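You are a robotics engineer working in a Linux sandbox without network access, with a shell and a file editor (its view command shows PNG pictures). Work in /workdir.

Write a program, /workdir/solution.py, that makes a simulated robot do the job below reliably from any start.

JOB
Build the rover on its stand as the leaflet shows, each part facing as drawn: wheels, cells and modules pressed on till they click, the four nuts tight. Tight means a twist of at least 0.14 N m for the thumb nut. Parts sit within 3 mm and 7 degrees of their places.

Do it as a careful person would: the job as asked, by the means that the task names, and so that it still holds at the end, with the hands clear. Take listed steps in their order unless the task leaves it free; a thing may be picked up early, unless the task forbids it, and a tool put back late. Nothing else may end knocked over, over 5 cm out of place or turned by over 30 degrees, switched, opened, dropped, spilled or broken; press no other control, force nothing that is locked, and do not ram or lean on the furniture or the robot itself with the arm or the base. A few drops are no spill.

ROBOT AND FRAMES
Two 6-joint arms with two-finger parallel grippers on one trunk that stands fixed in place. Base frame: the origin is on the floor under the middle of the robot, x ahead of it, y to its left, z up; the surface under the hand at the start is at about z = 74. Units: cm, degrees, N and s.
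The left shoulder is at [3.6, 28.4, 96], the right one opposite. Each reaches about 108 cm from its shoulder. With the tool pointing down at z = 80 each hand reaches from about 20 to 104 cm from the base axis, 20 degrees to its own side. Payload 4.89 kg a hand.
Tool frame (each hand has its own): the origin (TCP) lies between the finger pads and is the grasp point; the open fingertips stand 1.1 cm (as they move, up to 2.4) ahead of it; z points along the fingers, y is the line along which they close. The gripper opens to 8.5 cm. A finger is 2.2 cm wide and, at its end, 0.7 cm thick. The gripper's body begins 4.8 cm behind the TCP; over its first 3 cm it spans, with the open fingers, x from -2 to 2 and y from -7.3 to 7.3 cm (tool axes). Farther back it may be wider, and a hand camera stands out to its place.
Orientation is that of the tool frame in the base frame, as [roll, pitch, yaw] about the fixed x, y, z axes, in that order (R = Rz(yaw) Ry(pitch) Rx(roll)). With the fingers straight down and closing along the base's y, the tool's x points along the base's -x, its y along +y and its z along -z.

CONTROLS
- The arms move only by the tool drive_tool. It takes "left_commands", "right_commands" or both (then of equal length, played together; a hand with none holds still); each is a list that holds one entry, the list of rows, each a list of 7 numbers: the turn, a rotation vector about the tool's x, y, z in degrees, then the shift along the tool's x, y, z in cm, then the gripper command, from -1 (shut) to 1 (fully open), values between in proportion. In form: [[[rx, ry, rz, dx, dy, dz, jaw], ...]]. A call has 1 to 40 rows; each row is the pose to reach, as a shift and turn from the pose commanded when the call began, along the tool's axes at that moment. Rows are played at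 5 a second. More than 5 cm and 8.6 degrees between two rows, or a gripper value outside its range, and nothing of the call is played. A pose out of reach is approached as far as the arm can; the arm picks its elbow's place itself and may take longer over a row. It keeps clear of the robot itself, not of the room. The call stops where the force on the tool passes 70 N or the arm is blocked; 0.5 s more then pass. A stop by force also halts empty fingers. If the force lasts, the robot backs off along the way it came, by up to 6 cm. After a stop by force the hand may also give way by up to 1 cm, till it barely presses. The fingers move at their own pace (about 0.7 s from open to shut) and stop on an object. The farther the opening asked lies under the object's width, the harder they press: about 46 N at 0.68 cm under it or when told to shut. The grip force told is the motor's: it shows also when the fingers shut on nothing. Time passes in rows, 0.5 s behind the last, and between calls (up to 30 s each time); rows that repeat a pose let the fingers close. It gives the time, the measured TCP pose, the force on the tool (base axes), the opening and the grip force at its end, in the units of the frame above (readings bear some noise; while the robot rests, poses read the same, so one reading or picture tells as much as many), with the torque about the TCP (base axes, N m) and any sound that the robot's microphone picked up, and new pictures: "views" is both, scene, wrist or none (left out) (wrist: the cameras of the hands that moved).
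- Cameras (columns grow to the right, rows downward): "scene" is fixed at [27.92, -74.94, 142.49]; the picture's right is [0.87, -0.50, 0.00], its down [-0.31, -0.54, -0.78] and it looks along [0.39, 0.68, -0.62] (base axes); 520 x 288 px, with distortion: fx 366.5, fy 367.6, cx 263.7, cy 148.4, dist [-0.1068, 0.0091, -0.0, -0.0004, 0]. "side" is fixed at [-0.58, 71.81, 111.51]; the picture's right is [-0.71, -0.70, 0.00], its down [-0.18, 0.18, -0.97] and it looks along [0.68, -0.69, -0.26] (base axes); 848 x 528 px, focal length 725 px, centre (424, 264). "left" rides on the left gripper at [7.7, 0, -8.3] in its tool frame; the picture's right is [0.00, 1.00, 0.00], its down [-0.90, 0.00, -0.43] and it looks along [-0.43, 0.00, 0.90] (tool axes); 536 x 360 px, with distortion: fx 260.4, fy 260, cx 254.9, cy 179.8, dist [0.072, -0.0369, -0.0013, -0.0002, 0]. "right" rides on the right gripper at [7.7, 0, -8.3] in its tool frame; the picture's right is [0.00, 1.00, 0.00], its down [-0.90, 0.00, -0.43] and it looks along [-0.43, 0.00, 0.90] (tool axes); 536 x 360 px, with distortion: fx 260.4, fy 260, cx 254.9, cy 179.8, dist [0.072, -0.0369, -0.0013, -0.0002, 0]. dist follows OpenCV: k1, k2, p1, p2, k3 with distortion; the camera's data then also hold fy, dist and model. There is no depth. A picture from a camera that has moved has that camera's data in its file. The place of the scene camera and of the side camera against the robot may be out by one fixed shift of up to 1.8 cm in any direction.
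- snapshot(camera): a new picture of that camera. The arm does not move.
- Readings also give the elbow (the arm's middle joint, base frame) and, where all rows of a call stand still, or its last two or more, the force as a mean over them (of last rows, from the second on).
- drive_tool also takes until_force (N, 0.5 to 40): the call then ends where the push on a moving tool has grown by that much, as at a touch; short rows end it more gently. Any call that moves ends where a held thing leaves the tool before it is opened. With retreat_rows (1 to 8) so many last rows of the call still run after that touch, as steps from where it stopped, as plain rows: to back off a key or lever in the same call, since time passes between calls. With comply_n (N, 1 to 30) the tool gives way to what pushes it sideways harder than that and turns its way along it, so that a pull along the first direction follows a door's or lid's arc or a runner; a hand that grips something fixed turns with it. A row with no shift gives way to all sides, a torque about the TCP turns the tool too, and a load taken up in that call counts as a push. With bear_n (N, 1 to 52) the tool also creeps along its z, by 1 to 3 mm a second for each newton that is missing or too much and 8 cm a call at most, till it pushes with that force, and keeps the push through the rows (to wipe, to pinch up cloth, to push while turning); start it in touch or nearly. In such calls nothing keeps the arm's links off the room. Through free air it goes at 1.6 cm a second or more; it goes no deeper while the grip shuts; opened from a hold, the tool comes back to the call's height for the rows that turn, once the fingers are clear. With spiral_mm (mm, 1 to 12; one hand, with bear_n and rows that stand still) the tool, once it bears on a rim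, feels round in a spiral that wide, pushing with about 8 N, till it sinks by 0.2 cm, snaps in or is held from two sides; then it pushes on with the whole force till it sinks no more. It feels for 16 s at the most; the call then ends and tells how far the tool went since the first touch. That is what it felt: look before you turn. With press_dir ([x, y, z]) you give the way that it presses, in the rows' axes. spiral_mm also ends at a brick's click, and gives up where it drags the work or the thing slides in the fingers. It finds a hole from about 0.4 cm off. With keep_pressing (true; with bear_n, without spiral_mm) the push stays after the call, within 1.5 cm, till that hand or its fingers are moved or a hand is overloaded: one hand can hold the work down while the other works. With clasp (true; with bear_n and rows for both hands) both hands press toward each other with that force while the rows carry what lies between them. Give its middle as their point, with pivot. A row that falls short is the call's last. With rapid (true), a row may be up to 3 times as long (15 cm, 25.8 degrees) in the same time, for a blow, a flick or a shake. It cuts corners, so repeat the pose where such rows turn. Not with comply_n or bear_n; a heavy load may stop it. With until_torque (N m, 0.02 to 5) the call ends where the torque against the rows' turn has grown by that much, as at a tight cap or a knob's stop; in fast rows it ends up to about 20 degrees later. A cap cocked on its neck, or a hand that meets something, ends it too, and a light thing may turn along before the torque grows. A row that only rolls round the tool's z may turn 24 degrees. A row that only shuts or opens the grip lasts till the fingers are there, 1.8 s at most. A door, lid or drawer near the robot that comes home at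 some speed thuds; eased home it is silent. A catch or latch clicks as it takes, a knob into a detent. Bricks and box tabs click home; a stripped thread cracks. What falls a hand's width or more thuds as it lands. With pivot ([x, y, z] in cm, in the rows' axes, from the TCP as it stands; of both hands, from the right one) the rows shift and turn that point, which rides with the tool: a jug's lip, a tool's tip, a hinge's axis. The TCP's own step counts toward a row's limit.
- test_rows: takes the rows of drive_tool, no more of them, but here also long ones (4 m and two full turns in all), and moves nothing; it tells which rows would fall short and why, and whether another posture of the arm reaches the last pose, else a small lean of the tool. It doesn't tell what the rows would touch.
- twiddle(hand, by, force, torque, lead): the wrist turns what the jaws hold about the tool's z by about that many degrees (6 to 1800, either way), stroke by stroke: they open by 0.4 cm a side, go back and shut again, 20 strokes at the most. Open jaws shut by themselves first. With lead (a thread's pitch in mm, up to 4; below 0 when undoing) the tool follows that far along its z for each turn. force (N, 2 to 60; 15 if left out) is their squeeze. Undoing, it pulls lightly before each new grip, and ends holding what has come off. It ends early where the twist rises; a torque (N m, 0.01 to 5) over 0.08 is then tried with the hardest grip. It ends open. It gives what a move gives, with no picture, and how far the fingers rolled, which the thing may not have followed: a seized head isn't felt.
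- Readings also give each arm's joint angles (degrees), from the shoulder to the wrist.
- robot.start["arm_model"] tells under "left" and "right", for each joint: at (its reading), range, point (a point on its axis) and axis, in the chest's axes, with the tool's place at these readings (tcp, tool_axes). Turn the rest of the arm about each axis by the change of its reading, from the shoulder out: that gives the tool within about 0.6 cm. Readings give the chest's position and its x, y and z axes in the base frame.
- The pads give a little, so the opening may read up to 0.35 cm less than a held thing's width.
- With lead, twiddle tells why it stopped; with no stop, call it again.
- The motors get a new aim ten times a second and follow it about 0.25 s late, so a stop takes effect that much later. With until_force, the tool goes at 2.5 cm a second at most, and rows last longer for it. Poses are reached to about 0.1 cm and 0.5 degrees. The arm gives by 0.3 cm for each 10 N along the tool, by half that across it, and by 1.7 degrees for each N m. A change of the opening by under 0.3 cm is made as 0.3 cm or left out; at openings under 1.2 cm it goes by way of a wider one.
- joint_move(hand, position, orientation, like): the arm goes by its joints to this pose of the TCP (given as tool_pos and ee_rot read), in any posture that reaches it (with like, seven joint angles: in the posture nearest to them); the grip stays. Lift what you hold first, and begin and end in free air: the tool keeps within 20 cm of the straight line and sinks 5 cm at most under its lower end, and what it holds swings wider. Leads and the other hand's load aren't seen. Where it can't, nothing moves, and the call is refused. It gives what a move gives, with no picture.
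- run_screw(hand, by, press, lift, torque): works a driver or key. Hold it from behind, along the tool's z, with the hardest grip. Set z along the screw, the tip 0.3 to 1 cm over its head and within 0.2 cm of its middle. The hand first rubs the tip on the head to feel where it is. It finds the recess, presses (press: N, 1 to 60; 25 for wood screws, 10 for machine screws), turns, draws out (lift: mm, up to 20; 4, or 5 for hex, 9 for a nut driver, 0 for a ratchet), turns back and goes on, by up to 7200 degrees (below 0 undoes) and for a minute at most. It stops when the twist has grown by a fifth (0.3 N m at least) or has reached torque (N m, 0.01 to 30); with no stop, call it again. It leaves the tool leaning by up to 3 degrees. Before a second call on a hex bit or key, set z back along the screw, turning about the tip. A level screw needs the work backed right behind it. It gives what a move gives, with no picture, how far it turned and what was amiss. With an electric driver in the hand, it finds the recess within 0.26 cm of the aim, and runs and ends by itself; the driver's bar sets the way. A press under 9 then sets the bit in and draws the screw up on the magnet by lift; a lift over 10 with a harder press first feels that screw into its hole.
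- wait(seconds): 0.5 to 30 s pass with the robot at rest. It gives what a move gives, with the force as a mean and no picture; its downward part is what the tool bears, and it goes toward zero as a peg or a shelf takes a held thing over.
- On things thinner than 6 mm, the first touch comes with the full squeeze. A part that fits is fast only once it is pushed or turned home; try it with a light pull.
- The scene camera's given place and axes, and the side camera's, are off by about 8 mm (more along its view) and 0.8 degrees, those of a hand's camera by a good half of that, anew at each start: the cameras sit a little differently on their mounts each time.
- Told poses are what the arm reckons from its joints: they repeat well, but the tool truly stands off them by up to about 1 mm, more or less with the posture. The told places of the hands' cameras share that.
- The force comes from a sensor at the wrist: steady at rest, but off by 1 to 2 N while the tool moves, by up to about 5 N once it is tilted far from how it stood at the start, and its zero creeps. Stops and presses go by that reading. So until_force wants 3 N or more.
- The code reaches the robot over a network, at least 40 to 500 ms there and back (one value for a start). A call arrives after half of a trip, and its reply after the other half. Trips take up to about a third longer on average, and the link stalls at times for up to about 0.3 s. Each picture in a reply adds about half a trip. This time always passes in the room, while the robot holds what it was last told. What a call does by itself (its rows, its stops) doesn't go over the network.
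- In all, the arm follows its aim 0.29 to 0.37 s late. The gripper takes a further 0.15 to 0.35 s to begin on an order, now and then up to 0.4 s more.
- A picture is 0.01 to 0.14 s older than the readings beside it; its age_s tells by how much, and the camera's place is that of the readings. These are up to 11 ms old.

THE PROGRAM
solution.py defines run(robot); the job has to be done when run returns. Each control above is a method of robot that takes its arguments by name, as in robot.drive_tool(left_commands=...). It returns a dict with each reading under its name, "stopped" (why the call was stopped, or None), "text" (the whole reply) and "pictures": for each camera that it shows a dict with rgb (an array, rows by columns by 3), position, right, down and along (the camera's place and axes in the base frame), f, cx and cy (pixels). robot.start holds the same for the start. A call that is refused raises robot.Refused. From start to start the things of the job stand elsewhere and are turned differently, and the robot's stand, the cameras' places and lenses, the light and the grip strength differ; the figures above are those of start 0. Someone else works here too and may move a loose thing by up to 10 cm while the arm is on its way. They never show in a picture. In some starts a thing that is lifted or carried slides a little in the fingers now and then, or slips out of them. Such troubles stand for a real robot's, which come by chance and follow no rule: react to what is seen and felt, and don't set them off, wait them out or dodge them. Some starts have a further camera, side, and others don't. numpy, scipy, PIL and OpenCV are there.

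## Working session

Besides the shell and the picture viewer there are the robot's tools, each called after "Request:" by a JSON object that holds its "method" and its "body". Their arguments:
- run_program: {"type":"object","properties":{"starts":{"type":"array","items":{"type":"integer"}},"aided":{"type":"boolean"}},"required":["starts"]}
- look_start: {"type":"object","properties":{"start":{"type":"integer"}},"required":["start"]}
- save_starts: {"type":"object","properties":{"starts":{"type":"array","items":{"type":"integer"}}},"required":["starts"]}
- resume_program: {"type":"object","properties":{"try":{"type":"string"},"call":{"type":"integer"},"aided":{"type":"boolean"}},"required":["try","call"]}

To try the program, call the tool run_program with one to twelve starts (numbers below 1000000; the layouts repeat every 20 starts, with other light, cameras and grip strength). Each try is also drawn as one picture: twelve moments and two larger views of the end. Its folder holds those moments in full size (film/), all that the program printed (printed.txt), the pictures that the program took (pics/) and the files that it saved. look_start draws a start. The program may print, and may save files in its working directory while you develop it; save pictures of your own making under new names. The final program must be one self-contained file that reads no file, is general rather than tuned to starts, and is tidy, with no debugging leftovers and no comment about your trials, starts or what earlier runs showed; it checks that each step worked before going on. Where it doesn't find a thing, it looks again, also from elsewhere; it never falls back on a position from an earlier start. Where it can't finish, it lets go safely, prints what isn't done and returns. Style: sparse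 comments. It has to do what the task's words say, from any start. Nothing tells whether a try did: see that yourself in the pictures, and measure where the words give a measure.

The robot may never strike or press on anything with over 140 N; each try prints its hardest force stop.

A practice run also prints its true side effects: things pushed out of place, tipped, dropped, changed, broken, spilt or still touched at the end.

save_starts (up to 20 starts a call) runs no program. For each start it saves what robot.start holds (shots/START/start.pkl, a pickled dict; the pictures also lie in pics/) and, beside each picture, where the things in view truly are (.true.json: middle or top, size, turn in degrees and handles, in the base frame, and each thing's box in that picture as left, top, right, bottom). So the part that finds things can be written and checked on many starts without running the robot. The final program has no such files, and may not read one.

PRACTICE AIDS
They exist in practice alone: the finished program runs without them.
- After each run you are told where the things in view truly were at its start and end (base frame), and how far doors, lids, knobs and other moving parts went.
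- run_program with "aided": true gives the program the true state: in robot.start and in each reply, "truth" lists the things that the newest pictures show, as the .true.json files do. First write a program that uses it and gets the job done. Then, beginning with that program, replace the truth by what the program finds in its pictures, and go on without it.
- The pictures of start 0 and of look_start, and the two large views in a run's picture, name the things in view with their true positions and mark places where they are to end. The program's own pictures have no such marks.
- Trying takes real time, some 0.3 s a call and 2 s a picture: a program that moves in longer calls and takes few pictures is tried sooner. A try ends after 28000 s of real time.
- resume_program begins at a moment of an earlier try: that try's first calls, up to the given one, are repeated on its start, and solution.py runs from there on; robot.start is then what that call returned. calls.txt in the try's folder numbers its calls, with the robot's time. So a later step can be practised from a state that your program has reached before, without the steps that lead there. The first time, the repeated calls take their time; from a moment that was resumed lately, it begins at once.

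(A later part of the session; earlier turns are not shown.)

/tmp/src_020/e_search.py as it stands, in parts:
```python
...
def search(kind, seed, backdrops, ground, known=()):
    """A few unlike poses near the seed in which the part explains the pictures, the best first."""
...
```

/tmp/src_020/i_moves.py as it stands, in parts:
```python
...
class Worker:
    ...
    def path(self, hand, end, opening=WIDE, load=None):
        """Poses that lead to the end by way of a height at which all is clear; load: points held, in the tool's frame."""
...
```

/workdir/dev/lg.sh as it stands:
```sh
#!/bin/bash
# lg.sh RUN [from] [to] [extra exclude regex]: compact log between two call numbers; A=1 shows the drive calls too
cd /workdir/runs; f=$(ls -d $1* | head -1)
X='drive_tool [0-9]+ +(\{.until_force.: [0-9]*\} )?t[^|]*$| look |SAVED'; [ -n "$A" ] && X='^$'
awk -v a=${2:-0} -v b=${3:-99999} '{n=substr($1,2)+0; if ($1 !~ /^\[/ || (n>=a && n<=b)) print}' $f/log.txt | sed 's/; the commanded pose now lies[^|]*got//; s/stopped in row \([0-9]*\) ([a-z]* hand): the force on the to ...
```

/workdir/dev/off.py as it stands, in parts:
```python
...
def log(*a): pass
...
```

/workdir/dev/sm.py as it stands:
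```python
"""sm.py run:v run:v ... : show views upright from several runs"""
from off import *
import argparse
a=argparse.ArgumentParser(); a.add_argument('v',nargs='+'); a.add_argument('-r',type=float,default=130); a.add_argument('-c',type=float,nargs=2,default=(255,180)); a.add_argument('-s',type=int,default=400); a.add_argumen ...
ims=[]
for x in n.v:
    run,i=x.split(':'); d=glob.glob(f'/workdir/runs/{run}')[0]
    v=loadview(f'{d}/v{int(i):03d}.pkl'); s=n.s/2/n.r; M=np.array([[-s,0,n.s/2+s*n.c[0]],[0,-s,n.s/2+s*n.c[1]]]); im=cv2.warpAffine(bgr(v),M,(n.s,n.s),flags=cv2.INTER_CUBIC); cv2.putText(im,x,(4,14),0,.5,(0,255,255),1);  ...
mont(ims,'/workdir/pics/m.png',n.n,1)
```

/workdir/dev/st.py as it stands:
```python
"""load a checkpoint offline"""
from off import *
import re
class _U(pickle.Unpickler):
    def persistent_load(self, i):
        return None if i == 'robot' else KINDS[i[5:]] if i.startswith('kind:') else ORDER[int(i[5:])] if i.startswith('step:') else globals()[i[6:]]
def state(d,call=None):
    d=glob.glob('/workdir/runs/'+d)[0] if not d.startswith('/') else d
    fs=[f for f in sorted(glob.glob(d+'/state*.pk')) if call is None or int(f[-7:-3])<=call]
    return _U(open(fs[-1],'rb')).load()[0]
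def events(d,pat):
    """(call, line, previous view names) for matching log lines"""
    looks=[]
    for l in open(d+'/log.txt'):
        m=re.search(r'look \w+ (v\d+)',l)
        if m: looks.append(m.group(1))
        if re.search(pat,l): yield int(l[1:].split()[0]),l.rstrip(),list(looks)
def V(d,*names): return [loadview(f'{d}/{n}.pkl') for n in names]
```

```bash
cd /workdir; A=1 W=200 dev/lg.sh 020_start13 362 470 'SAVED' | grep -v "drive_tool" | head -120
```

```text
[363] look right v122 [-66.11 39.54 -87.5] age 0.048
[363] inspected deck d[0.077 -0. -0.019] r[0.02 -0.01 -0.03] [65.544 -37.401 74.398] [0.05 -0.05 17.82] [2.89 0.52 0.7]
[363] plan deck [65.544 -37.401 74.398] [0.05 -0.05 17.82] right 1.12 [65.542 -37.404 76.947] [-179.95 0.05 -72.18] -> [65.019 7.993 83.18] [179.99 0.12 -89.72] seat
[365] look right v123 [-65.56 37.46 -81.42] age 0.036
[365] regrasp fit d[-0.01 0.008 0.007] r[-0.02 -0.05 -0.02]
[366] at grasp d[0.021 -0.045 -0.044] r[-0.01 0.31 -0.2]
[368] look right v124 [-65.56 37.44 -76.91] age 0.035
[368] hold [-0.056 0.005 2.503] [179.85 0.32 -90.05] pre d[-0.007 0.002 -0.003] r[0.02 0.07 0.15] free d[0.02 0. -0.034] r[-0. -0. -0.] 0.47
[371] look right v125 [-65.09 -7.94 -85.43] age 0.033
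[371] review d[0.12 0.01 -0.273] r[-0.1 -2.65 0.12] aside 0.068 0.14 0.47
[371] realign d[-0.002 0.037 0.001] r[0. -0. -0.09] 0.26
[371] left 2.30 F 0.0 d[0.054 -0.028 2.296] r[0.13 -0.23 0.16] False
[373] left 0.99 F 0.1 d[0.054 -0.048 0.986] r[0.03 -0.13 0.16] False
[374] left 0.50 F 3.5 d[0.054 -0.038 0.496] r[0.03 -0.23 0.16] False
[375] left 0.50 F 11.7 d[0.064 -0.038 0.496] r[0.03 -0.23 0.16] False
[375] left 0.50 F 11.7 d[0.064 -0.038 0.496] r[0.03 -0.23 0.16] False
[375] MISS [0. 0. 0.]
[377] look right v126 [-65.09 -7.91 -85.43] age 0.025
[377] review d[0.1 0.013 -0.241] r[-0.04 -2.28 0.12] aside 0.066 0.14 0.47
[377] realign d[-0.001 0.006 0.001] r[0. -0. -0.03] 0.28
[377] left 2.30 F 0.0 d[0.056 -0.204 2.295] r[0.13 -0.22 0.19] False
[379] left 1.04 F 0.3 d[0.006 -0.044 1.035] r[0.03 -0.12 0.19] False
[380] left 0.49 F 2.6 d[0.046 -0.054 0.485] r[0.03 -0.22 0.19] False
[381] left 0.49 F 11.4 d[0.056 -0.054 0.485] r[0.03 -0.22 0.19] False
[381] left 0.49 F 11.4 d[0.056 -0.054 0.485] r[0.03 -0.22 0.19] False
[381] MISS [-0.001 0.14 0.]
[383] look right v127 [-65.05 -8.07 -85.49] age 0.035
[383] review d[0.077 0.018 -0.221] r[0.08 -2.6 0.15] aside 0.073 0.14 0.47
[383] realign d[-0.028 0.003 0.] r[0. -0. -0.08] 0.27
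[383] left 2.36 F 0.0 d[0.044 0.233 2.355] r[0.03 -0.12 0.27] False
[385] left 1.42 F 8.3 d[0.004 0.023 1.415] r[0.02 -0.72 -0.24] False
[385] MISS [0.001 -0.14 0.]
[387] look right v128 [-65. -7.85 -85.47] age 0.025
[387] review d[0.112 0.011 -0.238] r[0.41 -3.65 0.14] aside 0.056 0.15 0.47
[387] realign d[0.03 -0.008 0.] r[0. -0. 0.05] 0.24
[387] left 2.58 F 0.0 d[0.08 -0.372 2.581] r[3.57 -0.32 -0.34] False
[389] left 1.09 F 1.5 d[0.01 -0.012 1.091] r[-0.13 -0.03 0.06] False
[390] left 0.97 F 2.4 d[0.05 0.048 0.971] r[0.67 -0.32 0.07] False
[391] left 0.95 F 9.2 d[0.06 0.048 0.951] r[0.87 -0.32 -0.03] False
[392] left 0.84 F 11.9 d[0.11 0.098 0.841] r[1.37 -0.32 -0.03] False
[392] left 0.84 F 11.9 d[0.11 0.098 0.841] r[1.37 -0.32 -0.03] False
[392] MISS [-0.14 -0.001 0.]
[394] look right v129 [-64.99 -8.3 -85.18] age 0.038
[394] review d[0.064 0.015 -0.178] r[0.57 -1.18 0.23] aside 0.056 0.15 0.47
[394] realign d[-0.062 0.068 0.001] r[0. -0. -0.24] 0.31
[394] left 2.29 F 0.0 d[-0.149 0.009 2.291] r[0.57 -0.12 0.3] False
[396] left 1.56 F 12.4 d[-0.119 0.009 1.561] r[0.87 -0.82 0.14] False
[396] MISS [0.14 0.001 0.]
[398] look right v130 [-65.19 -8.29 -85.11] age 0.042
[398] review d[0.077 0.018 -0.235] r[0.33 -3.67 0.2] aside 0.083 0.16 0.47
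[398] realign d[0.014 -0.016 0.001] r[0. -0. -0.02] 0.34
[398] left 2.21 F 0.0 d[0.176 -0.231 2.214] r[0.29 0.25 0.04] False
[400] left 0.94 F 3.4 d[0.036 -0.101 0.944] r[-0.31 -0.15 -0.24] False
[401] left 0.91 F 2.8 d[0.066 -0.131 0.914] r[-0.01 -0.25 -0.23] False
[402] left 0.90 F 10.2 d[0.076 -0.151 0.904] r[0.09 -0.25 -0.23] False
[403] left 0.85 F 13.0 d[0.076 -0.161 0.854] r[0.49 -0.25 -0.23] False
[403] left 0.85 F 13.0 d[0.076 -0.161 0.854] r[0.49 -0.25 -0.23] False
[403] MISS [-0.001 0.28 0.]
[405] look right v131 [-65.12 -8.5 -85.21] age 0.049
[405] review d[0.066 0.004 -0.178] r[0.43 -1.7 0.29] aside 0.054 0.14 0.47
[405] realign d[0.048 0.022 0.001] r[-0. -0. 0.01] 0.37
[405] left 2.31 F 0.0 d[0.056 0.517 2.314] r[-0.11 -0.15 -0.15] False
[407] left 1.09 F 1.1 d[-0.004 0.047 1.094] r[0.29 -0.25 -0.05] False
[408] left 0.86 F 1.4 d[0.006 0.027 0.864] r[0.89 -0.45 -0.04] False
[409] left 0.80 F 8.5 d[0.016 0.077 0.804] r[1.49 -0.45 -0.04] False
[410] left 0.76 F 12.8 d[0.046 0.077 0.764] r[1.79 -0.54 0.06] False
[410] left 0.76 F 12.8 d[0.046 0.077 0.764] r[1.79 -0.54 0.06] False
[410] MISS [0.001 -0.28 0.]
[412] look right v132 [-65.06 -7.97 -85.22] age 0.031
[412] review d[0.063 0.009 -0.177] r[0.41 -2.07 0.2] aside 0.057 0.15 0.47
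[412] realign d[-0.009 -0.107 0.] r[0. 0. 0.01] 0.32
[412] left 2.32 F 0.0 d[0.147 -0.326 2.323] r[0.79 -0.45 -0.04] False
[414] left 1.06 F 0.4 d[0.007 -0.016 1.063] r[0.09 -0.35 -0.05] False
[415] left 0.88 F 1.1 d[0.047 -0.016 0.883] r[0.59 -0.55 -0.14] False
[416] left 0.84 F 8.9 d[0.067 -0.026 0.843] r[0.99 -0.65 -0.14] False
[417] left 0.80 F 12.7 d[0.077 -0.026 0.803] r[1.19 -0.65 -0.14] False
[417] left 0.80 F 12.7 d[0.077 -0.026 0.803] r[1.19 -0.65 -0.14] False
[417] MISS [-0.141 0.139 0.]
[419] look right v133 [-64.97 -8.28 -85.21] age 0.031
[419] review d[0.077 0.001 -0.173] r[0.47 -1.62 0.24] aside 0.041 0.14 0.47
[419] realign d[-0.024 0.085 0.001] r[0. -0. -0.2] 0.29
[419] left 2.31 F 0.0 d[-0.2 0.178 2.313] r[0.49 -0.55 0.06] False
[421] left 1.01 F 0.8 d[-0.04 -0.012 1.013] r[0.39 -0.05 0.13] False
[422] left 0.83 F 1.7 d[-0.06 0.028 0.833] r[0.99 -0.45 0.15] False
[423] left 0.78 F 8.9 d[-0.07 0.038 0.783] r[1.39 -0.45 0.15] False
[424] left 0.77 F 12.8 d[-0.05 0.058 0.773] r[1.59 -0.45 0.15] False
[424] left 0.77 F 12.8 d[-0.05 0.058 0.773] r[1.59 -0.45 0.15] False
[424] MISS [0.141 -0.139 0.]
[426] look right v134 [-65.11 -8.07 -85.21] age 0.05
[426] review d[0.051 0.002 -0.165] r[0.65 -0.16 0.29] aside 0.055 0.16 0.47
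[426] realign d[0.045 -0.031 0.001] r[0. 0. 0.09] 0.27
[426] left 2.31 F 0.0 d[-0.104 -0.281 2.312] r[0.88 -0.45 0.07] False
[428] left 0.89 F 1.9 d[-0.114 -0.051 0.892] r[-0.12 -0.05 -0.05] False
[429] left 0.85 F 2.8 d[-0.124 -0.081 0.852] r[0.28 -0.25 -0.04] False
[430] left 0.85 F 9.9 d[-0.124 -0.091 0.852] r[0.48 -0.25 -0.04] False
[431] left 0.83 F 13.7 d[-0.124 -0.081 0.832] r[0.58 -0.25 -0.04] False
[431] left 0.83 F 13.7 d[-0.124 -0.081 0.832] r[0.58 -0.25 -0.04] False
[431] MISS [0.139 0.141 0.]
[433] look right v135 [-65.12 -8.28 -85.21] age 0.027
[433] review d[0.082 0.016 -0.259] r[0.23 -0.15 0.29] aside 0.087 0.18 0.47
[433] realign d[-0.001 0.02 0.001] r[0. -0. -0.13] 0.32
[433] left 2.33 F 0.0 d[0.193 0.323 2.33] r[-3.33 -0.13 0.13] False
[435] left 1.04 F 0.6 d[-0.007 -0.037 1.04] r[0.37 -0.04 0.12] False
[436] left 0.76 F 7.7 d[0.023 0.013 0.76] r[-0.63 -0.24 -0.08] False
[437] left 0.73 F 12.2 d[0.033 0.043 0.73] r[-0.93 -0.24 -0.08] False
[437] left 0.73 F 12.2 d[0.033 0.043 0.73] r[-0.93 -0.24 -0.08] False
[437] MISS [-0.139 -0.141 0.]
[438] SETBACK it does not go in
[440] look right v136 [-65.43 37.4 -77.69] age 0.023
[440] review d[0.082 0.002 -0.06] r[0.27 2.11 0.17] aside 0.035 0.25 0.47
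[440] left 1.04 F 0.0 d[-0.131 -0.043 1.042] r[-0.16 -0.21 -0.34] False
[446] plan deck [65.555 -37.407 75.387] [0.2 -0.25 17.76] right 1.16 [65.547 -37.419 77.936] [179.75 -0.2 107.76] -> [65.025 8.071 83.187] [179.99 -0.13 89.64] seat
[448] look right v137 [-63.23 37.68 -88.5] age 0.029
[450] look right v138 [-64.73 35.22 -88.47] age 0.031
[450] inspected deck d[-0.008 0.11 -0.992] r[-0.24 0.17 -0.08] [65.547 -37.298 74.395] [0.03 -0.01 17.68] [2.91 0.56 0.66]
[450] plan deck [65.547 -37.298 74.395] [0.03 -0.01 17.68] right 1.15 [65.547 -37.299 76.944] [179.99 -0.03 107.68] -> [65.025 8.071 83.187] [179.99 -0.13 89.64] seat
[452] look right v139 [-65.62 37.27 -81.42] age 0.023
[452] regrasp fit d[0.01 -0.01 0.002] r[0.08 -0.02 0.02]
[453] at grasp d[-0.006 -0.018 0.044] r[-0.04 0.15 -0.1]
[455] look right v140 [-65.55 37.33 -77.] age 0.025
```

```bash
cd /workdir/dev; OMP_NUM_THREADS=1 python3 sm.py 020_start13:124 020_start13:125 020_start13:126 020_start13:140 020_start13:141 020_start13:135 -r 190 -s 520 -n 3; cd ..; A=1 W=200 dev/lg.sh 020_start13 368 376;  A=1 W=200 dev/lg.sh 020_start13 438 470
```

```text
[368] look right v124 [-65.56 37.44 -76.91] age 0.035
[368] hold [-0.056 0.005 2.503] [179.85 0.32 -90.05] pre d[-0.007 0.002 -0.003] r[0.02 0.07 0.15] free d[0.02 0. -0.034] r[-0. -0. -0.] 0.47
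[369] r drive_tool 6 t899 [65.6 -37.45 79.97] F [0.2 0.9 -1.4] T [-0.12 0.02 0.01] w 0.99 g 38.9 
[370] r drive_tool 16 t903 [65.09 7.94 85.43] F [0.4 0.6 -1.1] T [-0.07 0.07 0.03] w 0.99 g 38.6 
[371] look right v125 [-65.09 -7.94 -85.43] age 0.033
[371] review d[0.12 0.01 -0.273] r[-0.1 -2.65 0.12] aside 0.068 0.14 0.47
[371] realign d[-0.002 0.037 0.001] r[0. -0. -0.09] 0.26
[371] left 2.30 F 0.0 d[0.054 -0.028 2.296] r[0.13 -0.23 0.16] False
[372] r drive_tool 4 t906 [65.1 7.91 84.75] F [0.5 0.9 -0.8] T [-0.13 0.08 0.02] w 0.99 g 39.0 
[373] r drive_tool 6 t908 [65.09 7.92 84.12] F [0.3 0.8 -1.] T [-0.11 0.06 0.03] w 0.99 g 38.4 
[373] left 0.99 F 0.1 d[0.054 -0.048 0.986] r[0.03 -0.13 0.16] False
[374] r drive_tool 5 {'until_force': 8} t911 [65.09 7.93 83.63] F [0.4 1.6 2.4] T [-0.19 0.06 0.03] w 0.99 g 38.5 
[374] left 0.50 F 3.5 d[0.054 -0.038 0.496] r[0.03 -0.23 0.16] False
[375] r drive_tool 6 t913 [65.1 7.93 83.63] F [-1.5 0. 10.6] T [-0.22 0.15 0.02] w 0.99 g 38.9 
[375] left 0.50 F 11.7 d[0.064 -0.038 0.496] r[0.03 -0.23 0.16] False
[375] left 0.50 F 11.7 d[0.064 -0.038 0.496] r[0.03 -0.23 0.16] False
[375] MISS [0. 0. 0.]
[376] r drive_tool 7 t915 [65.09 7.91 85.43] F [0.5 0.8 -1.3] T [-0.11 0.09 0.] w 0.99 g 38.9 
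[438] r drive_tool 7 t1038 [64.94 7.96 85.24] F [0.2 0.5 -1.3] T [-0.06 0.03 0.] w 0.99 g 38.6 
[438] SETBACK it does not go in
[439] r drive_tool 17 t1043 [65.43 -37.4 77.69] F [-0.4 0.2 2.3] T [-0.19 -0.2 0.] w 0.99 g 38.8 
[440] look right v136 [-65.43 37.4 -77.69] age 0.023
[440] review d[0.082 0.002 -0.06] r[0.27 2.11 0.17] aside 0.035 0.25 0.47
[440] left 1.04 F 0.0 d[-0.131 -0.043 1.042] r[-0.16 -0.21 -0.34] False
[441] r drive_tool 4 t1046 [65.54 -37.35 77.65] F [-3.8 1.4 18.9] T [-0.49 0.03 -0.01] w 0.99 g 38.8 
[442] r drive_tool 10 t1048 [65.55 -37.37 77.63] F [-11.6 0.7 42.1] T [-0.26 0.19 -0.17] w 0.99 g 38.5 
[443] r drive_tool 5 t1051 [65.58 -37.38 77.63] F [-4.4 0.7 18.8] T [-0.36 0.12 -0.07] w 0.99 g 38.3 
[444] r drive_tool 4 t1054 [65.58 -37.37 77.63] F [0.2 0.5 0.] T [-0.06 0.04 0.02] w 1.33 g 0.0 
[445] r drive_tool 7 t1057 [65.58 -37.43 81.35] F [0. 0.3 -0.2] T [-0.03 0.02 0.01] w 1.33 g 0.0 
[446] r drive_tool 7 t1059 [65.63 -37.36 85.83] F [0.5 0.6 -0.4] T [-0.09 0.09 0.] w 1.33 g 0.1 
[446] SAVED 446 ==== 10 deck
[446] plan deck [65.555 -37.407 75.387] [0.2 -0.25 17.76] right 1.16 [65.547 -37.419 77.936] [179.75 -0.2 107.76] -> [65.025 8.071 83.187] [179.99 -0.13 89.64] seat
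[447] r drive_tool 17 t1065 [63.23 -37.68 88.5] F [0.2 0.5 -0.2] T [-0.07 0.04 0.01] w 8.53 g 0.1 
[448] look right v137 [-63.23 37.68 -88.5] age 0.029
[449] r drive_tool 14 t1069 [64.73 -35.22 88.47] F [0.1 0.4 -0.2] T [-0.05 0.01 0.01] w 8.53 g 0.1 
[450] look right v138 [-64.73 35.22 -88.47] age 0.031
[450] inspected deck d[-0.008 0.11 -0.992] r[-0.24 0.17 -0.08] [65.547 -37.298 74.395] [0.03 -0.01 17.68] [2.91 0.56 0.66]
[450] plan deck [65.547 -37.298 74.395] [0.03 -0.01 17.68] right 1.15 [65.547 -37.299 76.944] [179.99 -0.03 107.68] -> [65.025 8.071 83.187] [179.99 -0.13 89.64] seat
[451] r drive_tool 5 t1074 [65.62 -37.27 81.42] F [-0.3 0.4 0.3] T [-0.04 -0.03 0.04] w 2.28 g 0.0 
[452] look right v139 [-65.62 37.27 -81.42] age 0.023
[452] regrasp fit d[0.01 -0.01 0.002] r[0.08 -0.02 0.02]
[453] r drive_tool 11 {'until_force': 5} t1078 [65.55 -37.33 76.99] F [0.1 0.4 0.1] T [-0.05 0.03 0.03] w 2.28 g 0.1 
[453] at grasp d[-0.006 -0.018 0.044] r[-0.04 0.15 -0.1]
[454] r drive_tool 4 t1081 [65.55 -37.33 77.] F [0.1 0.3 0.5] T [-0.08 -0.03 0.01] w 0.99 g 39.1 
[455] look right v140 [-65.55 37.33 -77.] age 0.025
[455] hold [-0.024 0.009 2.594] [-179.92 0.2 89.97] pre d[-0.039 -0.009 -0.009] r[-0.05 0.09 0.08] free d[-0.004 0. -0.022] r[0. -0. -0.] 0.49
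[456] r drive_tool 5 t1084 [65.55 -37.32 79.93] F [0. 0.4 -1.4] T [-0.06 0.01 0.01] w 0.99 g 38.8 
[457] r drive_tool 16 t1088 [65.03 8.1 85.59] F [0.5 0.4 -0.8] T [-0.05 0.09 0.02] w 0.99 g 39.1 
[458] look right v141 [-65.03 -8.1 -85.59] age 0.023
[458] review d[0.004 -0.006 0.024] r[0.1 0.03 0.02] aside 0.018 0.48 0.49
[458] realign d[-0.066 -0.025 0.] r[-0. 0. 0.13] 0.34
[458] left 2.36 F 0.0 d[0.071 0.026 2.358] r[0.05 -0.19 -0.15] False
[459] r drive_tool 4 t1091 [64.95 8.05 84.91] F [0.3 0.5 -0.8] T [-0.05 0.08 0.04] w 0.99 g 38.7 
[460] r drive_tool 7 t1093 [64.93 8.04 84.28] F [0.3 0.4 -0.9] T [-0.06 0.05 0.03] w 0.99 g 38.5 
[460] left 1.05 F -0.1 d[-0.029 -0.034 1.048] r[-0.05 -0.19 -0.05] False
[461] r drive_tool 5 {'until_force': 8} t1096 [64.95 8.03 83.63] F [0. 0.5 -0.8] T [-0.06 0.04 0.02] w 0.99 g 38.9 
[461] left 0.40 F 0.0 d[-0.009 -0.044 0.398] r[-0.05 -0.19 -0.05] False
[462] r drive_tool 5 t1098 [64.93 8.07 83.21] F [0.1 0.4 0.9] T [-0.08 0.2 0.05] w 0.99 g 38.5 
[462] left -0.02 F 1.7 d[-0.029 -0.004 -0.022] r[0.05 -0.19 -0.05] False
[463] r drive_tool 3 t1099 [64.93 8.07 83.21] F [0.2 0.6 0.1] T [0. 0.03 0.04] w 0.99 g 38.6 
[464] r drive_tool 4 t1102 [64.93 8.07 83.21] F [0.3 0.6 -0.1] T [-0.07 0.07 0.02] w 1.33 g 0.0 
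[465] r drive_tool 7 t1104 [64.94 8.06 87.7] F [-0.1 0.3 -0.4] T [-0.03 0. 0.01] w 1.33 g 0.0 
[466] r drive_tool 14 t1109 [62.59 8.48 93.73] F [0.3 0.2 -0.6] T [-0.02 0.06 0.02] w 8.53 g 0.1 
[467] look right v142 [-62.59 -8.48 -93.73] age 0.05
[468] r drive_tool 14 t1114 [64.85 10.39 93.79] F [-0.3 0.1 -0.1] T [0. -0.03 0.03] w 8.53 g 0.1 
[469] look right v143 [-64.85 -10.39 -93.79] age 0.052
[469] realign d[-0.049 0.031 0.001] r[-0.01 0. 0.04] 0.24
[469] CHECK deck d[0.022 -0.006 -0.032] r[-0.11 0.01 -0.28] [0.04 0.3] 0.54 True
[469] SAVED 469 ==== 11 nut
[469] plan nut [54.402 -4.452 74.205] [-0.98 2.99 -0.05] right 0.31 [54.542 -4.407 76.869] [-179.83 -3.15 -165.03] -> [56.697 4.105 83.297] [179.9 0.07 -150.19] seat
[470] r drive_tool 21 t1122 [56.5 -1.3 84.9] F [0.3 0.4 0.1] T [-0.03 0.07 0.02] w 8.53 g 0.0 
```

View /workdir/pics/m.png

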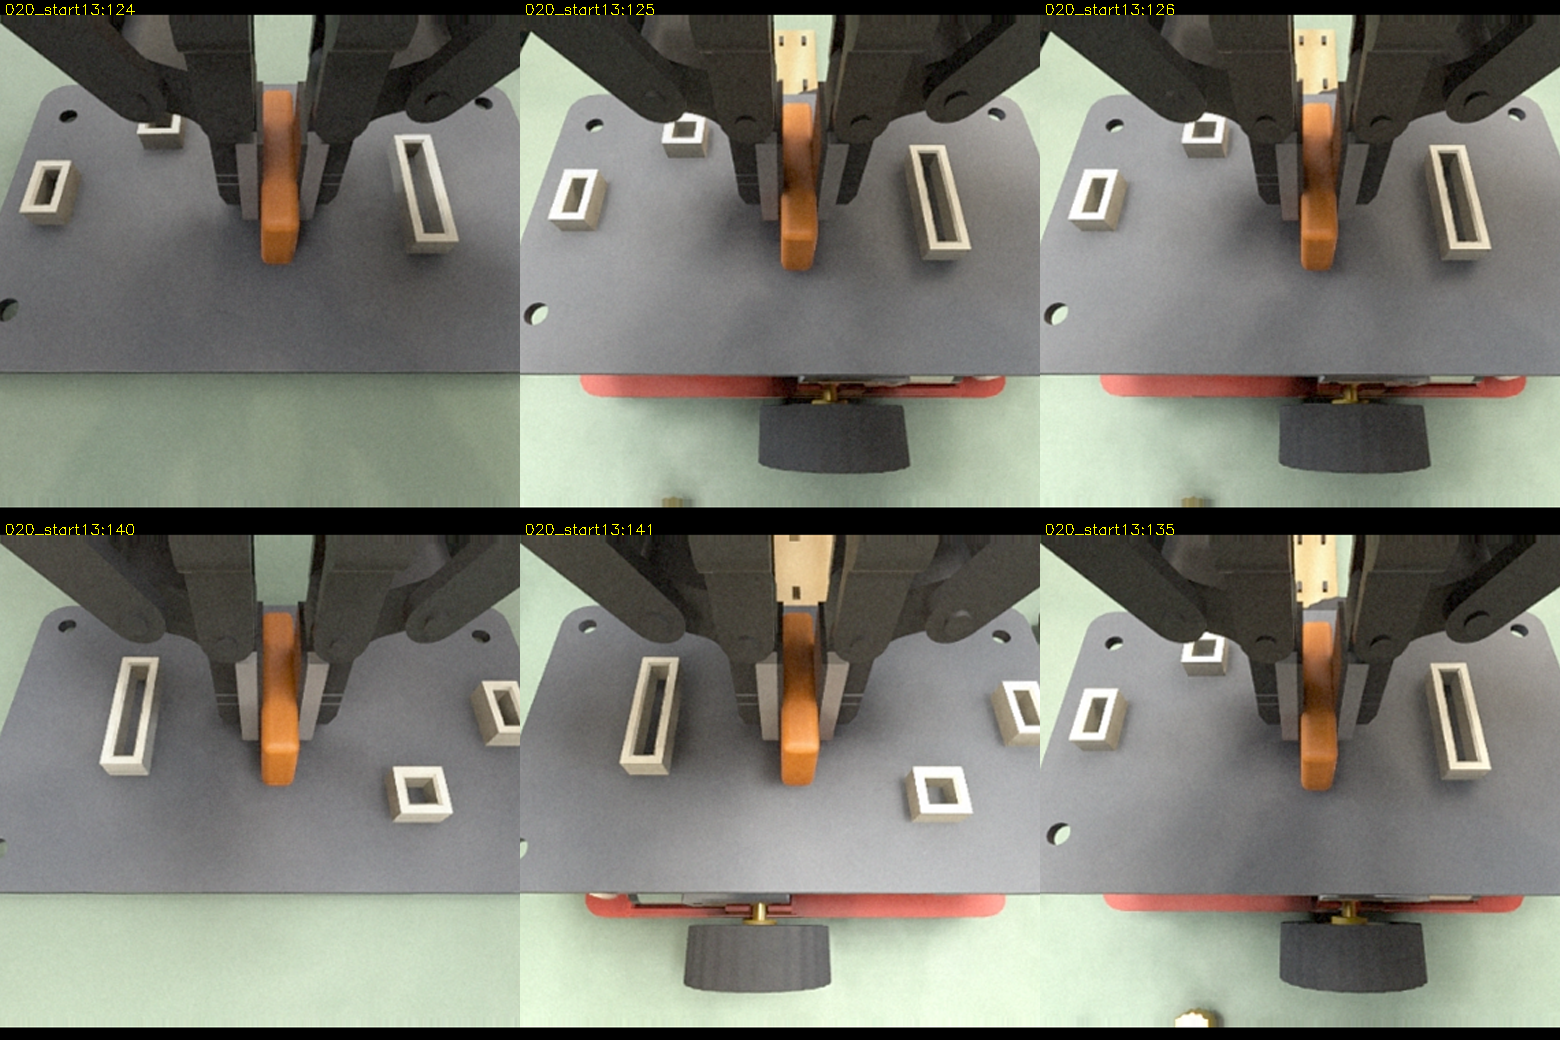

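```bash
cd /workdir/dev; cat > t15.py <<'E'
from st import *
for d in sorted(glob.glob('/workdir/runs/0[12][0-9]_start*')):
    if not os.path.exists(d+'/log.txt'): continue
    kind=None; first=False; n=0
    for l in open(d+'/log.txt'):
        m=re.search(r'\] plan (\w+)',l) or re.search(r'\] inspected (\w+)',l)
        if m: kind=m.group(1)
        m=re.search(r'look \w+ (v\d+)',l)
        if m: v=m.group(1)
        if '] hold' in l: first=True; hv=v; sup=l.split()[-1]
        if '] review' in l and first:
            first=False; n+=1; a,s1,s0=map(float,l.split()[-3:])
            if a>0.06 or s1<0.7*s0: print(d.split('/')[-1],kind,hv,v,re.sub(' +',' ',l.strip()))
    print(d.split('/')[-1],n)
E
OMP_NUM_THREADS=1 python3 t15.py; cat ../src/d_vision.py
```

```text
010_start13 0
011_start13 0


# ---------------------------------------------------------------- vision

LUMA_WEIGHT = np.eye(3) - 0.5 / 3


def table_colour(image):
    small = cv2.resize(image, None, fx=0.25, fy=0.25, interpolation=cv2.INTER_AREA).reshape(-1, 3)
    red, green = np.log((small[:, 0] + 4) / (small[:, 2] + 4)), np.log((small[:, 1] + 4) ** 2 / (small[:, 0] + 4) / (small[:, 2] + 4))
    likely = (small[:, 1] > 55) & (green > 0.12) & (green < 0.6) & (np.abs(red) < 0.4)
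    return np.median(small[likely], axis=0) if likely.sum() > 200 else np.array([150.0, 175.0, 150.0])


class View:
    """One hand picture, undistorted and scaled so that the table is (1, 1, 1)."""

    def __init__(self, picture, mount, tool, opening):
        self.mount, self.tool, self.opening = mount, tool, opening
        right, along = unit(np.asarray(picture['right'], float)), unit(np.asarray(picture['along'], float))
        down = unit(np.cross(along, right))
        self.told = frame(np.c_[np.cross(down, along), down, along], picture['position'])
        self.f, self.middle = picture['f'], np.array([picture['cx'], picture['cy']])
        lens = np.array([[self.f, 0, picture['cx']], [0, picture.get('fy', self.f), picture['cy']], [0, 0, 1]])
        ideal = lens.copy()
        ideal[1, 1] = self.f
        rgb = np.asarray(picture['rgb'], np.float32)
        self.size = np.array(rgb.shape[1::-1])
        maps = cv2.initUndistortRectifyMap(lens, np.asarray(picture.get('dist', np.zeros(5)), float), None, ideal,
                                           tuple(self.size), cv2.CV_32FC1)
        valid = (maps[0] >= 0) & (maps[0] <= self.size[0] - 1), (maps[1] >= 0) & (maps[1] <= self.size[1] - 1)
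        spans = np.nonzero(valid[0].mean(0) > 0.8)[0], np.nonzero(valid[1].mean(1) > 0.8)[0]
        self.low, self.high = np.array([span[[0, -1]] for span in spans]).T
        rgb = np.clip(cv2.remap(rgb, *maps, cv2.INTER_CUBIC, borderMode=cv2.BORDER_REPLICATE), 0, 255)
        self.table = table_colour(rgb)
        self.image = rgb / self.table.astype(np.float32)

    @property
    def pose(self):
        return self.told @ self.mount

    def project(self, points):
        local = apply(inverse(self.pose), points)
        return local[..., :2] / np.maximum(local[..., 2:], 0.5) * self.f + self.middle

    def rays(self, pixels):
        flat = (np.asarray(pixels, float) - self.middle) / self.f
        return unit(np.c_[flat, np.ones(len(flat))] @ self.pose[:3, :3].T)

    def contains(self, pixels, border=0):
        return np.all((pixels >= self.low + border) & (pixels <= self.high - border), axis=-1)

    def hand(self):
        return finger_shape(self.opening).at(self.tool)


def shaded(material, normal):
    return PALETTE[material] * (0.56 + 0.44 * np.maximum(normal[:, 2:], -0.2))


class Edges:
    """The visible edges of a shape in one view, with the picture's evidence across each."""
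    STEP = 0.5

    def __init__(self, view, shape, pose, scenery, reach):
        placed, eye = shape.at(pose), view.pose[:3, 3]
        step = 4.0 * np.linalg.norm(pose[:3, 3] - eye) / view.f
        rows = np.vstack([shape.creases(step), placed.outlines(eye, step)])
        index, local = rows[:, 0].astype(int), rows[:, 1:4]
        points = placed.points(index, local)
        pixels = view.project(points)
        tangent = view.project(points + 0.01 * np.einsum('nij,nj->ni', placed.axes[index], rows[:, 4:])) - pixels
        normal = unit(tangent[:, ::-1] * (1, -1))
        keep = view.contains(pixels, 4) & (np.linalg.norm(tangent, axis=1) > 0.01 / step) & (placed.distance(points) > -0.004)
        index, local, points, pixels, normal = (a[keep] for a in (index, local, points, pixels, normal))

        world = Shape.union([placed, view.hand(), *scenery])
        probes = np.vstack([pixels + side * normal for side in (-0.3, 0.3, -1.3, 1.3)])
        depth, hit, facing = world.cast(eye, view.rays(probes))
        material = np.where(hit >= 0, world.material[hit], 0)
        facing[hit < 0] = 0.75 * Z
        colour = shaded(material, facing).reshape(4, -1, 3)
        depth, hit, facing, material = depth.reshape(4, -1), hit.reshape(4, -1), facing.reshape(4, -1, 3), material.reshape(4, -1)
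        depth = depth - np.linalg.norm(points - eye, axis=1)
        depth[(hit == index) & placed.round[index] & (np.abs(local[:, 2]) < 0.999)] = 0
        own = (hit >= 0) & (hit < len(placed))
        keep = (depth[:2].min(0) > -0.25) & (own[:2] & (np.abs(depth[:2]) < 0.25)).any(0)
        keep &= ~((depth < -0.5) & ~own).any(0)
        keep &= (material[0] != material[1]) | (np.einsum('ni,ni->n', facing[0], facing[1]) < 0.7)
        contrast = (colour[1] + colour[3] - colour[0] - colour[2]) / 2 @ LUMA_WEIGHT
        keep &= np.linalg.norm(contrast, axis=1) > 0.05
        self.view, self.index, self.local, self.normal = view, index[keep], local[keep], normal[keep]
        self.points, self.pixels = shape.points(self.index, self.local), pixels[keep]
        self.offsets = np.arange(-reach, reach + 0.01, self.STEP)
        self.peaks, self.places = self.evidence(unit(contrast[keep]) @ LUMA_WEIGHT)

    def evidence(self, expected):
        """Strength and place of each step in the expected sense along the normals."""
        if not len(expected):
            return np.zeros((2, 0, len(self.offsets)))
        line = np.arange(-3, len(self.offsets) + 3) * self.STEP + self.offsets[0]
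        grid = self.pixels[:, None] + line[None, :, None] * self.normal[:, None]
        tangent = self.normal[:, None, ::-1] * (1, -1)
        profile = sum(cv2.remap(self.view.image, (grid + t * tangent).astype(np.float32), None, cv2.INTER_LINEAR,
                                borderMode=cv2.BORDER_REPLICATE) for t in (-1.2, 0, 1.2)) / 3
        profile = np.einsum('nsc,nc->ns', profile, expected)
        slope = (profile[:, 4:] - profile[:, :-4] + profile[:, 3:-1] - profile[:, 1:-3]) / 3
        before, here, after = slope[:, :-2], slope[:, 1:-1], slope[:, 2:]
        peaks = np.where((here > before) & (here >= after) & (here > 0.008), here, 0)
        fine = 0.5 * (before - after) / np.minimum(before - 2 * here + after, -1e-9)
        return peaks, self.offsets + self.STEP * np.clip(fine, -0.5, 0.5)

    def match(self, points, sigma):
        """Residual in pixels, weight, and gradient by each point's place."""
        pose = self.view.pose
        pixels = self.view.project(points)
        miss = self.places - np.einsum('ni,ni->n', pixels - self.pixels, self.normal)[:, None]
        best = np.arange(len(miss)), (np.sqrt(self.peaks) * np.exp(-0.5 * (miss / (1.5 * sigma)) ** 2)).argmax(1)
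        residual, strength = miss[best], self.peaks[best]
        weight = strength ** 2 / (strength ** 2 + 0.035 ** 2) / (1 + (residual / sigma) ** 2) ** 2
        slant = np.einsum('ni,ni->n', self.normal, (pixels - self.view.middle) / self.view.f)
        depth = (points - pose[:3, 3]) @ pose[:3, 2]
        return residual, weight, (np.c_[self.normal, -slant] * (self.view.f / depth)[:, None]) @ pose[:3, :3].T


ROUGH = ((14, 7.0), (9, 4.0), (6, 2.5))
FINE = ((4, 1.5), (2.5, 0.8), (2, 0.5))


def stiffness(degrees, cm, axes=np.eye(3)):
    """The weight of a belief that a pose is right within these spreads along the axes."""
    turn = np.kron(np.eye(2), axes)
    return turn @ np.diag(np.r_[np.radians(np.ones(3) * degrees), np.ones(3) * cm] ** -2.0) @ turn.T


def fit(shape, pose, views, scenery, belief, passes=FINE, calibrate=False, expected=None, sizing=0.0):
    """Moves a shape onto the pictures' edges; returns its pose and the share of its edges that were found.

    belief ties the pose to the expected one. With calibrate, the camera's mount is corrected as well.
    sizing is the share by which the shape's size may be off, so that size doesn't pass for distance.
    """
    expected = pose if expected is None else expected
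    size = 12 + 3 * len(views)
    prior = np.zeros((size, size))
    for k, view in enumerate(views):
        sight = sizing * (pose - view.pose)[:3, 3]
        prior[12 + 3 * k:15 + 3 * k, 12 + 3 * k:15 + 3 * k] = inverse(0.03 ** 2 * np.eye(3) + np.outer(sight, sight))
    prior[:6, :6] = belief
    prior[6:12, 6:12] = stiffness(0.7, (0.5, 0.5, 0.9)) if calibrate else stiffness(1e-4, 1e-5)
    drift, found = np.zeros((len(views), 3)), [np.zeros(1)]
    for reach, sigma in passes:
        edges = [Edges(view, shape, pose, scenery, reach) for view in views]
        for _ in range(3):
            state = np.r_[twist_between(expected, pose), twist_between(np.eye(4), views[0].mount) * calibrate, drift.ravel()]
            normal, pull, found = prior.copy(), -prior @ state, [np.zeros(1)]
            for k, seen in enumerate(edges):
                if not len(seen.points):
                    continue
                points, told = apply(pose, seen.points), seen.view.told[:3, :3]
                residual, weight, gradient = seen.match(points + drift[k], sigma)
                slope = np.zeros((len(points), size))
                slope[:, :6] = np.c_[np.cross(points - pose[:3, 3], gradient), gradient]
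                slope[:, 6:12] = -np.c_[np.cross(points - seen.view.pose[:3, 3], gradient) @ told, gradient @ told]
                slope[:, 12 + 3 * k:15 + 3 * k] = gradient
                normal += slope.T @ (slope * weight[:, None]) / sigma ** 2
                pull += slope.T @ (weight * residual) / sigma ** 2
                found.append(weight)
            step = np.linalg.solve(normal, pull)
            pose, drift = twisted(pose, step[:6]), drift + step[12:].reshape(-1, 3)
            if calibrate:
                views[0].mount[:] = twisted(views[0].mount, step[6:12])
    return pose, float(np.concatenate(found).mean())Traceback (most recent call last):
  File "/workdir/dev/t15.py", line 12, in <module>
    first=False; n+=1; a,s1,s0=map(float,l.split()[-3:])
                       ^^^^^^^
ValueError: could not convert string to float: '-0.06]'
```

```bash
cd /workdir/dev; sed -i "s#0\[12\]\[0-9\]_start\*'))#0[12][0-9]_start*'))[0:]#; s#if not os.path.exists(d+'/log.txt'): continue#if not os.path.exists(d+'/log.txt') or int(d.split('/')[-1][:3])<int(sys.argv[1]): continue#" t15.py; OMP_NUM_THREADS=1 python3 t15.py 18
```

```text
018_start0 wheel v036 v037 [100 216s] review d[-0.008 0.017 -0.16 ] r[-0. 0.14 0.07] aside 0.109 0.39 0.37
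018_start0 spacer v087 v088 [286 609s] review d[0.023 0.004 0.075] r[ 0.01 1.25 -0. ] aside 0.064 0.33 0.26
018_start0 spacer v094 v095 [309 661s] review d[0.09 0.002 0.108] r[ 0.01 1.25 -0. ] aside 0.137 0.25 0.21
018_start0 19
018_start1 spacer v114 v115 [377 705s] review d[0.014 0.008 0.1 ] r[ 0.07 2.22 -0. ] aside 0.075 0.28 0.2
018_start1 nut v171 v172 [575 1143s] review d[-0.063 0.011 0.171] r[ 0.03 -1.77 0. ] aside 0.067 0.31 0.24
018_start1 nut v200 v201 [672 1274s] review d[-0.058 0.006 -0.043] r[-0.01 -1.2 -0. ] aside 0.061 0.32 0.28
018_start1 nut v306 v307 [1014 1746s] review d[-0.075 0.008 0.059] r[-0.01 -1.97 -0. ] aside 0.011 0.25 0.39
018_start1 44
018_start2 wheel v055 v056 [170 348s] review d[-0.018 0.012 0.162] r[ 0.09 -0.46 -0.05] aside 0.084 0.33 0.27
018_start2 7
018_start3 2
018_start4 4
018_start5 cell v090 v091 [309 525s] review d[-0.041 0.001 -0.115] r[ 0. -2.36 -0.06] aside 0.098 0.57 0.5
018_start5 8
019_start0 wheel v059 v060 [173 440s] review d[-0.147 0.003 0.075] r[ 0.03 3.78 -0.02] aside 0.070 0.04 0.26
019_start0 spacer v087 v088 [272 681s] review d[-0.008 0.003 -0.02 ] r[ 0.02 -0.91 -0. ] aside 0.019 0.17 0.28
019_start0 spacer v123 v124 [367 871s] review d[0.12 0.008 0.066] r[ 0.05 0.81 -0. ] aside 0.135 0.34 0.24
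019_start0 spacer v139 v140 [466 1220s] review d[0.043 0.004 0.139] r[ 0.04 -0.55 -0. ] aside 0.119 0.2 0.19
019_start0 12
019_start1 15
019_start2 driver v022 v023 [54 178s] review d[ 0.012 -0.003 0.206] r[-0.07 0.24 0.04] aside 0.134 0.27 0.4
019_start2 motor v034 v035 [95 248s] review d[-0.013 -0.001 0.23 ] r[ 0.11 -4.66 0.01] aside 0.120 0.46 0.46
019_start2 7
019_start3 15
019_start4 spacer v022 v023 [54 190s] review d[ 0.029 -0.003 0.099] r[-0.03 1.93 0. ] aside 0.085 0.27 0.29
019_start4 spacer v043 v044 [123 328s] review d[-0.088 0.01 0.004] r[ 0.06 -1.86 0. ] aside 0.067 0.19 0.18
019_start4 spacer v105 v106 [390 835s] review d[-0.06 0.008 0.087] r[ 0.06 -0.11 -0. ] aside 0.012 0.1 0.23
019_start4 20
019_start5 spacer v100 v101 [294 610s] review d[-0.065 0.008 -0.032] r[ 0.03 -2.23 0. ] aside 0.072 0.34 0.24
019_start5 spacer v123 v124 [405 871s] review d[0.098 0.004 0.03 ] r[ 0.02 2.16 -0. ] aside 0.097 0.28 0.24
019_start5 13
019_start6 spacer v029 v030 [79 239s] review d[-0.025 0.002 -0.073] r[ 0.01 1.22 -0. ] aside 0.065 0.29 0.32
019_start6 spacer v086 v087 [270 625s] review d[ 0.02 -0.006 -0.174] r[-0.06 -2.62 -0. ] aside 0.095 0.38 0.25
019_start6 spacer v129 v130 [388 855s] review d[0.065 0.01 0.072] r[ 0.07 3.31 -0. ] aside 0.096 0.38 0.29
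019_start6 spacer v145 v146 [483 1145s] review d[0.053 0.003 0.07 ] r[ 0.03 2.11 -0. ] aside 0.084 0.34 0.28
019_start6 spacer v157 v158 [524 1248s] review d[ 0.127 0.004 -0.008] r[ 0.02 2.65 -0. ] aside 0.096 0.3 0.28
019_start6 15
019_start7 spacer v161 v162 [588 1236s] review d[-0.044 0.004 0.01 ] r[-0.04 -0.38 0. ] aside 0.027 0.21 0.33
019_start7 17
020_start10 nut v145 v146 [448 1582s] review d[-0.073 0.006 -0.004] r[ 0.1 1.08 -0. ] aside 0.071 0.35 0.24
020_start10 driver v166 v167 [521 2446s] review d[-0.24 0.003 0.35 ] r[ 0.01 -0.36 0. ] aside 0.021 0.32 0.58
020_start10 driver v171 v172 [538 2470s] review d[0.057 0.001 0.072] r[ 0.06 -0.31 -0.07] aside 0.092 0.41 0.36
020_start10 24
020_start11 cell v057 v058 [176 397s] review d[ 0.011 -0.015 -0.112] r[0. 0.03 0.01] aside 0.061 0.34 0.5
020_start11 cell v064 v065 [200 453s] review d[ 0.144 0.002 -0.052] r[ 0. 1.03 -0.2 ] aside 0.084 0.35 0.37
020_start11 spacer v078 v079 [248 563s] review d[-0.109 0.015 -0.025] r[ 0.02 -0.91 -0. ] aside 0.102 0.28 0.29
020_start11 deck v099 v100 [319 715s] review d[0.035 0.01 0.063] r[0.16 0.18 0.04] aside 0.066 0.51 0.52
020_start11 24
020_start12 board v036 v037 [103 231s] review d[-0.027 0.001 -0.039] r[-0. 0.48 0. ] aside 0.049 0.01 0.37
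020_start12 spacer v094 v095 [296 593s] review d[ 0.171 -0.002 0.008] r[-0. 0.84 0. ] aside 0.141 0.3 0.26
020_start12 nut v115 v116 [367 739s] review d[-0.023 -0.003 0.165] r[-0.02 -0.13 -0. ] aside 0.080 0.33 0.33
020_start12 board v173 v174 [538 2400s] review d[-0.045 0.016 -0.048] r[ 0.03 -0.22 0.05] aside 0.065 0.36 0.39
020_start12 sonar v207 v208 [654 2633s] review d[ 0.051 -0.003 0.037] r[ 0.11 1.96 -0.1 ] aside 0.019 0.26 0.48
020_start12 sonar v212 v213 [672 2660s] review d[0.131 0.001 0.07 ] r[ 0.07 2.35 -0.12] aside 0.099 0.18 0.26
020_start12 26
020_start13 spacer v117 v118 [347 720s] review d[ 0.114 -0. 0.004] r[ 0.01 2.36 -0. ] aside 0.093 0.35 0.28
020_start13 deck v124 v125 [371 783s] review d[ 0.12 0.01 -0.273] r[-0.1 -2.65 0.12] aside 0.068 0.14 0.47
020_start13 driver v184 v185 [614 2857s] review d[-0.062 0.001 0.083] r[ 0.01 -0.22 0.02] aside 0.001 0.34 0.55
020_start13 23
020_start14 spacer v071 v072 [215 442s] review d[-0.011 0.007 0.122] r[0.01 1.34 0. ] aside 0.070 0.34 0.31
020_start14 nut v115 v116 [362 1142s] review d[-0.06 -0.002 0.092] r[-0.01 1.06 0. ] aside 0.004 0.24 0.35
020_start14 sonar v172 v173 [558 2527s] review d[0.133 0. 0.197] r[-0.09 4.84 -0.08] aside 0.148 0.33 0.29
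020_start14 22
020_start15 cell v057 v058 [173 337s] review d[-0.024 -0.005 -0.073] r[ 0. 0.08 -0.01] aside 0.063 0.45 0.5
020_start15 spacer v092 v093 [292 570s] review d[0.055 0.004 0.083] r[-0.02 1.07 0. ] aside 0.094 0.28 0.15
020_start15 17
020_start8 spacer v044 v045 [129 266s] review d[0.056 0.002 0.034] r[ 0.02 2.01 -0. ] aside 0.065 0.21 0.12
020_start8 spacer v090 v091 [293 572s] review d[-0.1 -0.002 -0.004] r[ 0.05 -2.71 0. ] aside 0.081 0.29 0.23
020_start8 spacer v097 v098 [316 622s] review d[0.052 0.006 0.127] r[ 0.02 0.33 -0. ] aside 0.118 0.17 0.21
020_start8 nut v132 v133 [434 1562s] review d[-0.061 0.013 -0.021] r[0.13 0.49 0. ] aside 0.068 0.37 0.36
020_start8 radio v182 v183 [611 2615s] review d[-0.18 0.002 0.05 ] r[-0.15 -2.29 0.04] aside 0.077 0.23 0.26
020_start8 24
020_start9 spacer v093 v094 [281 555s] review d[0.064 0.007 0.085] r[ 0.06 -0.2 -0. ] aside 0.103 0.31 0.26
020_start9 21
```

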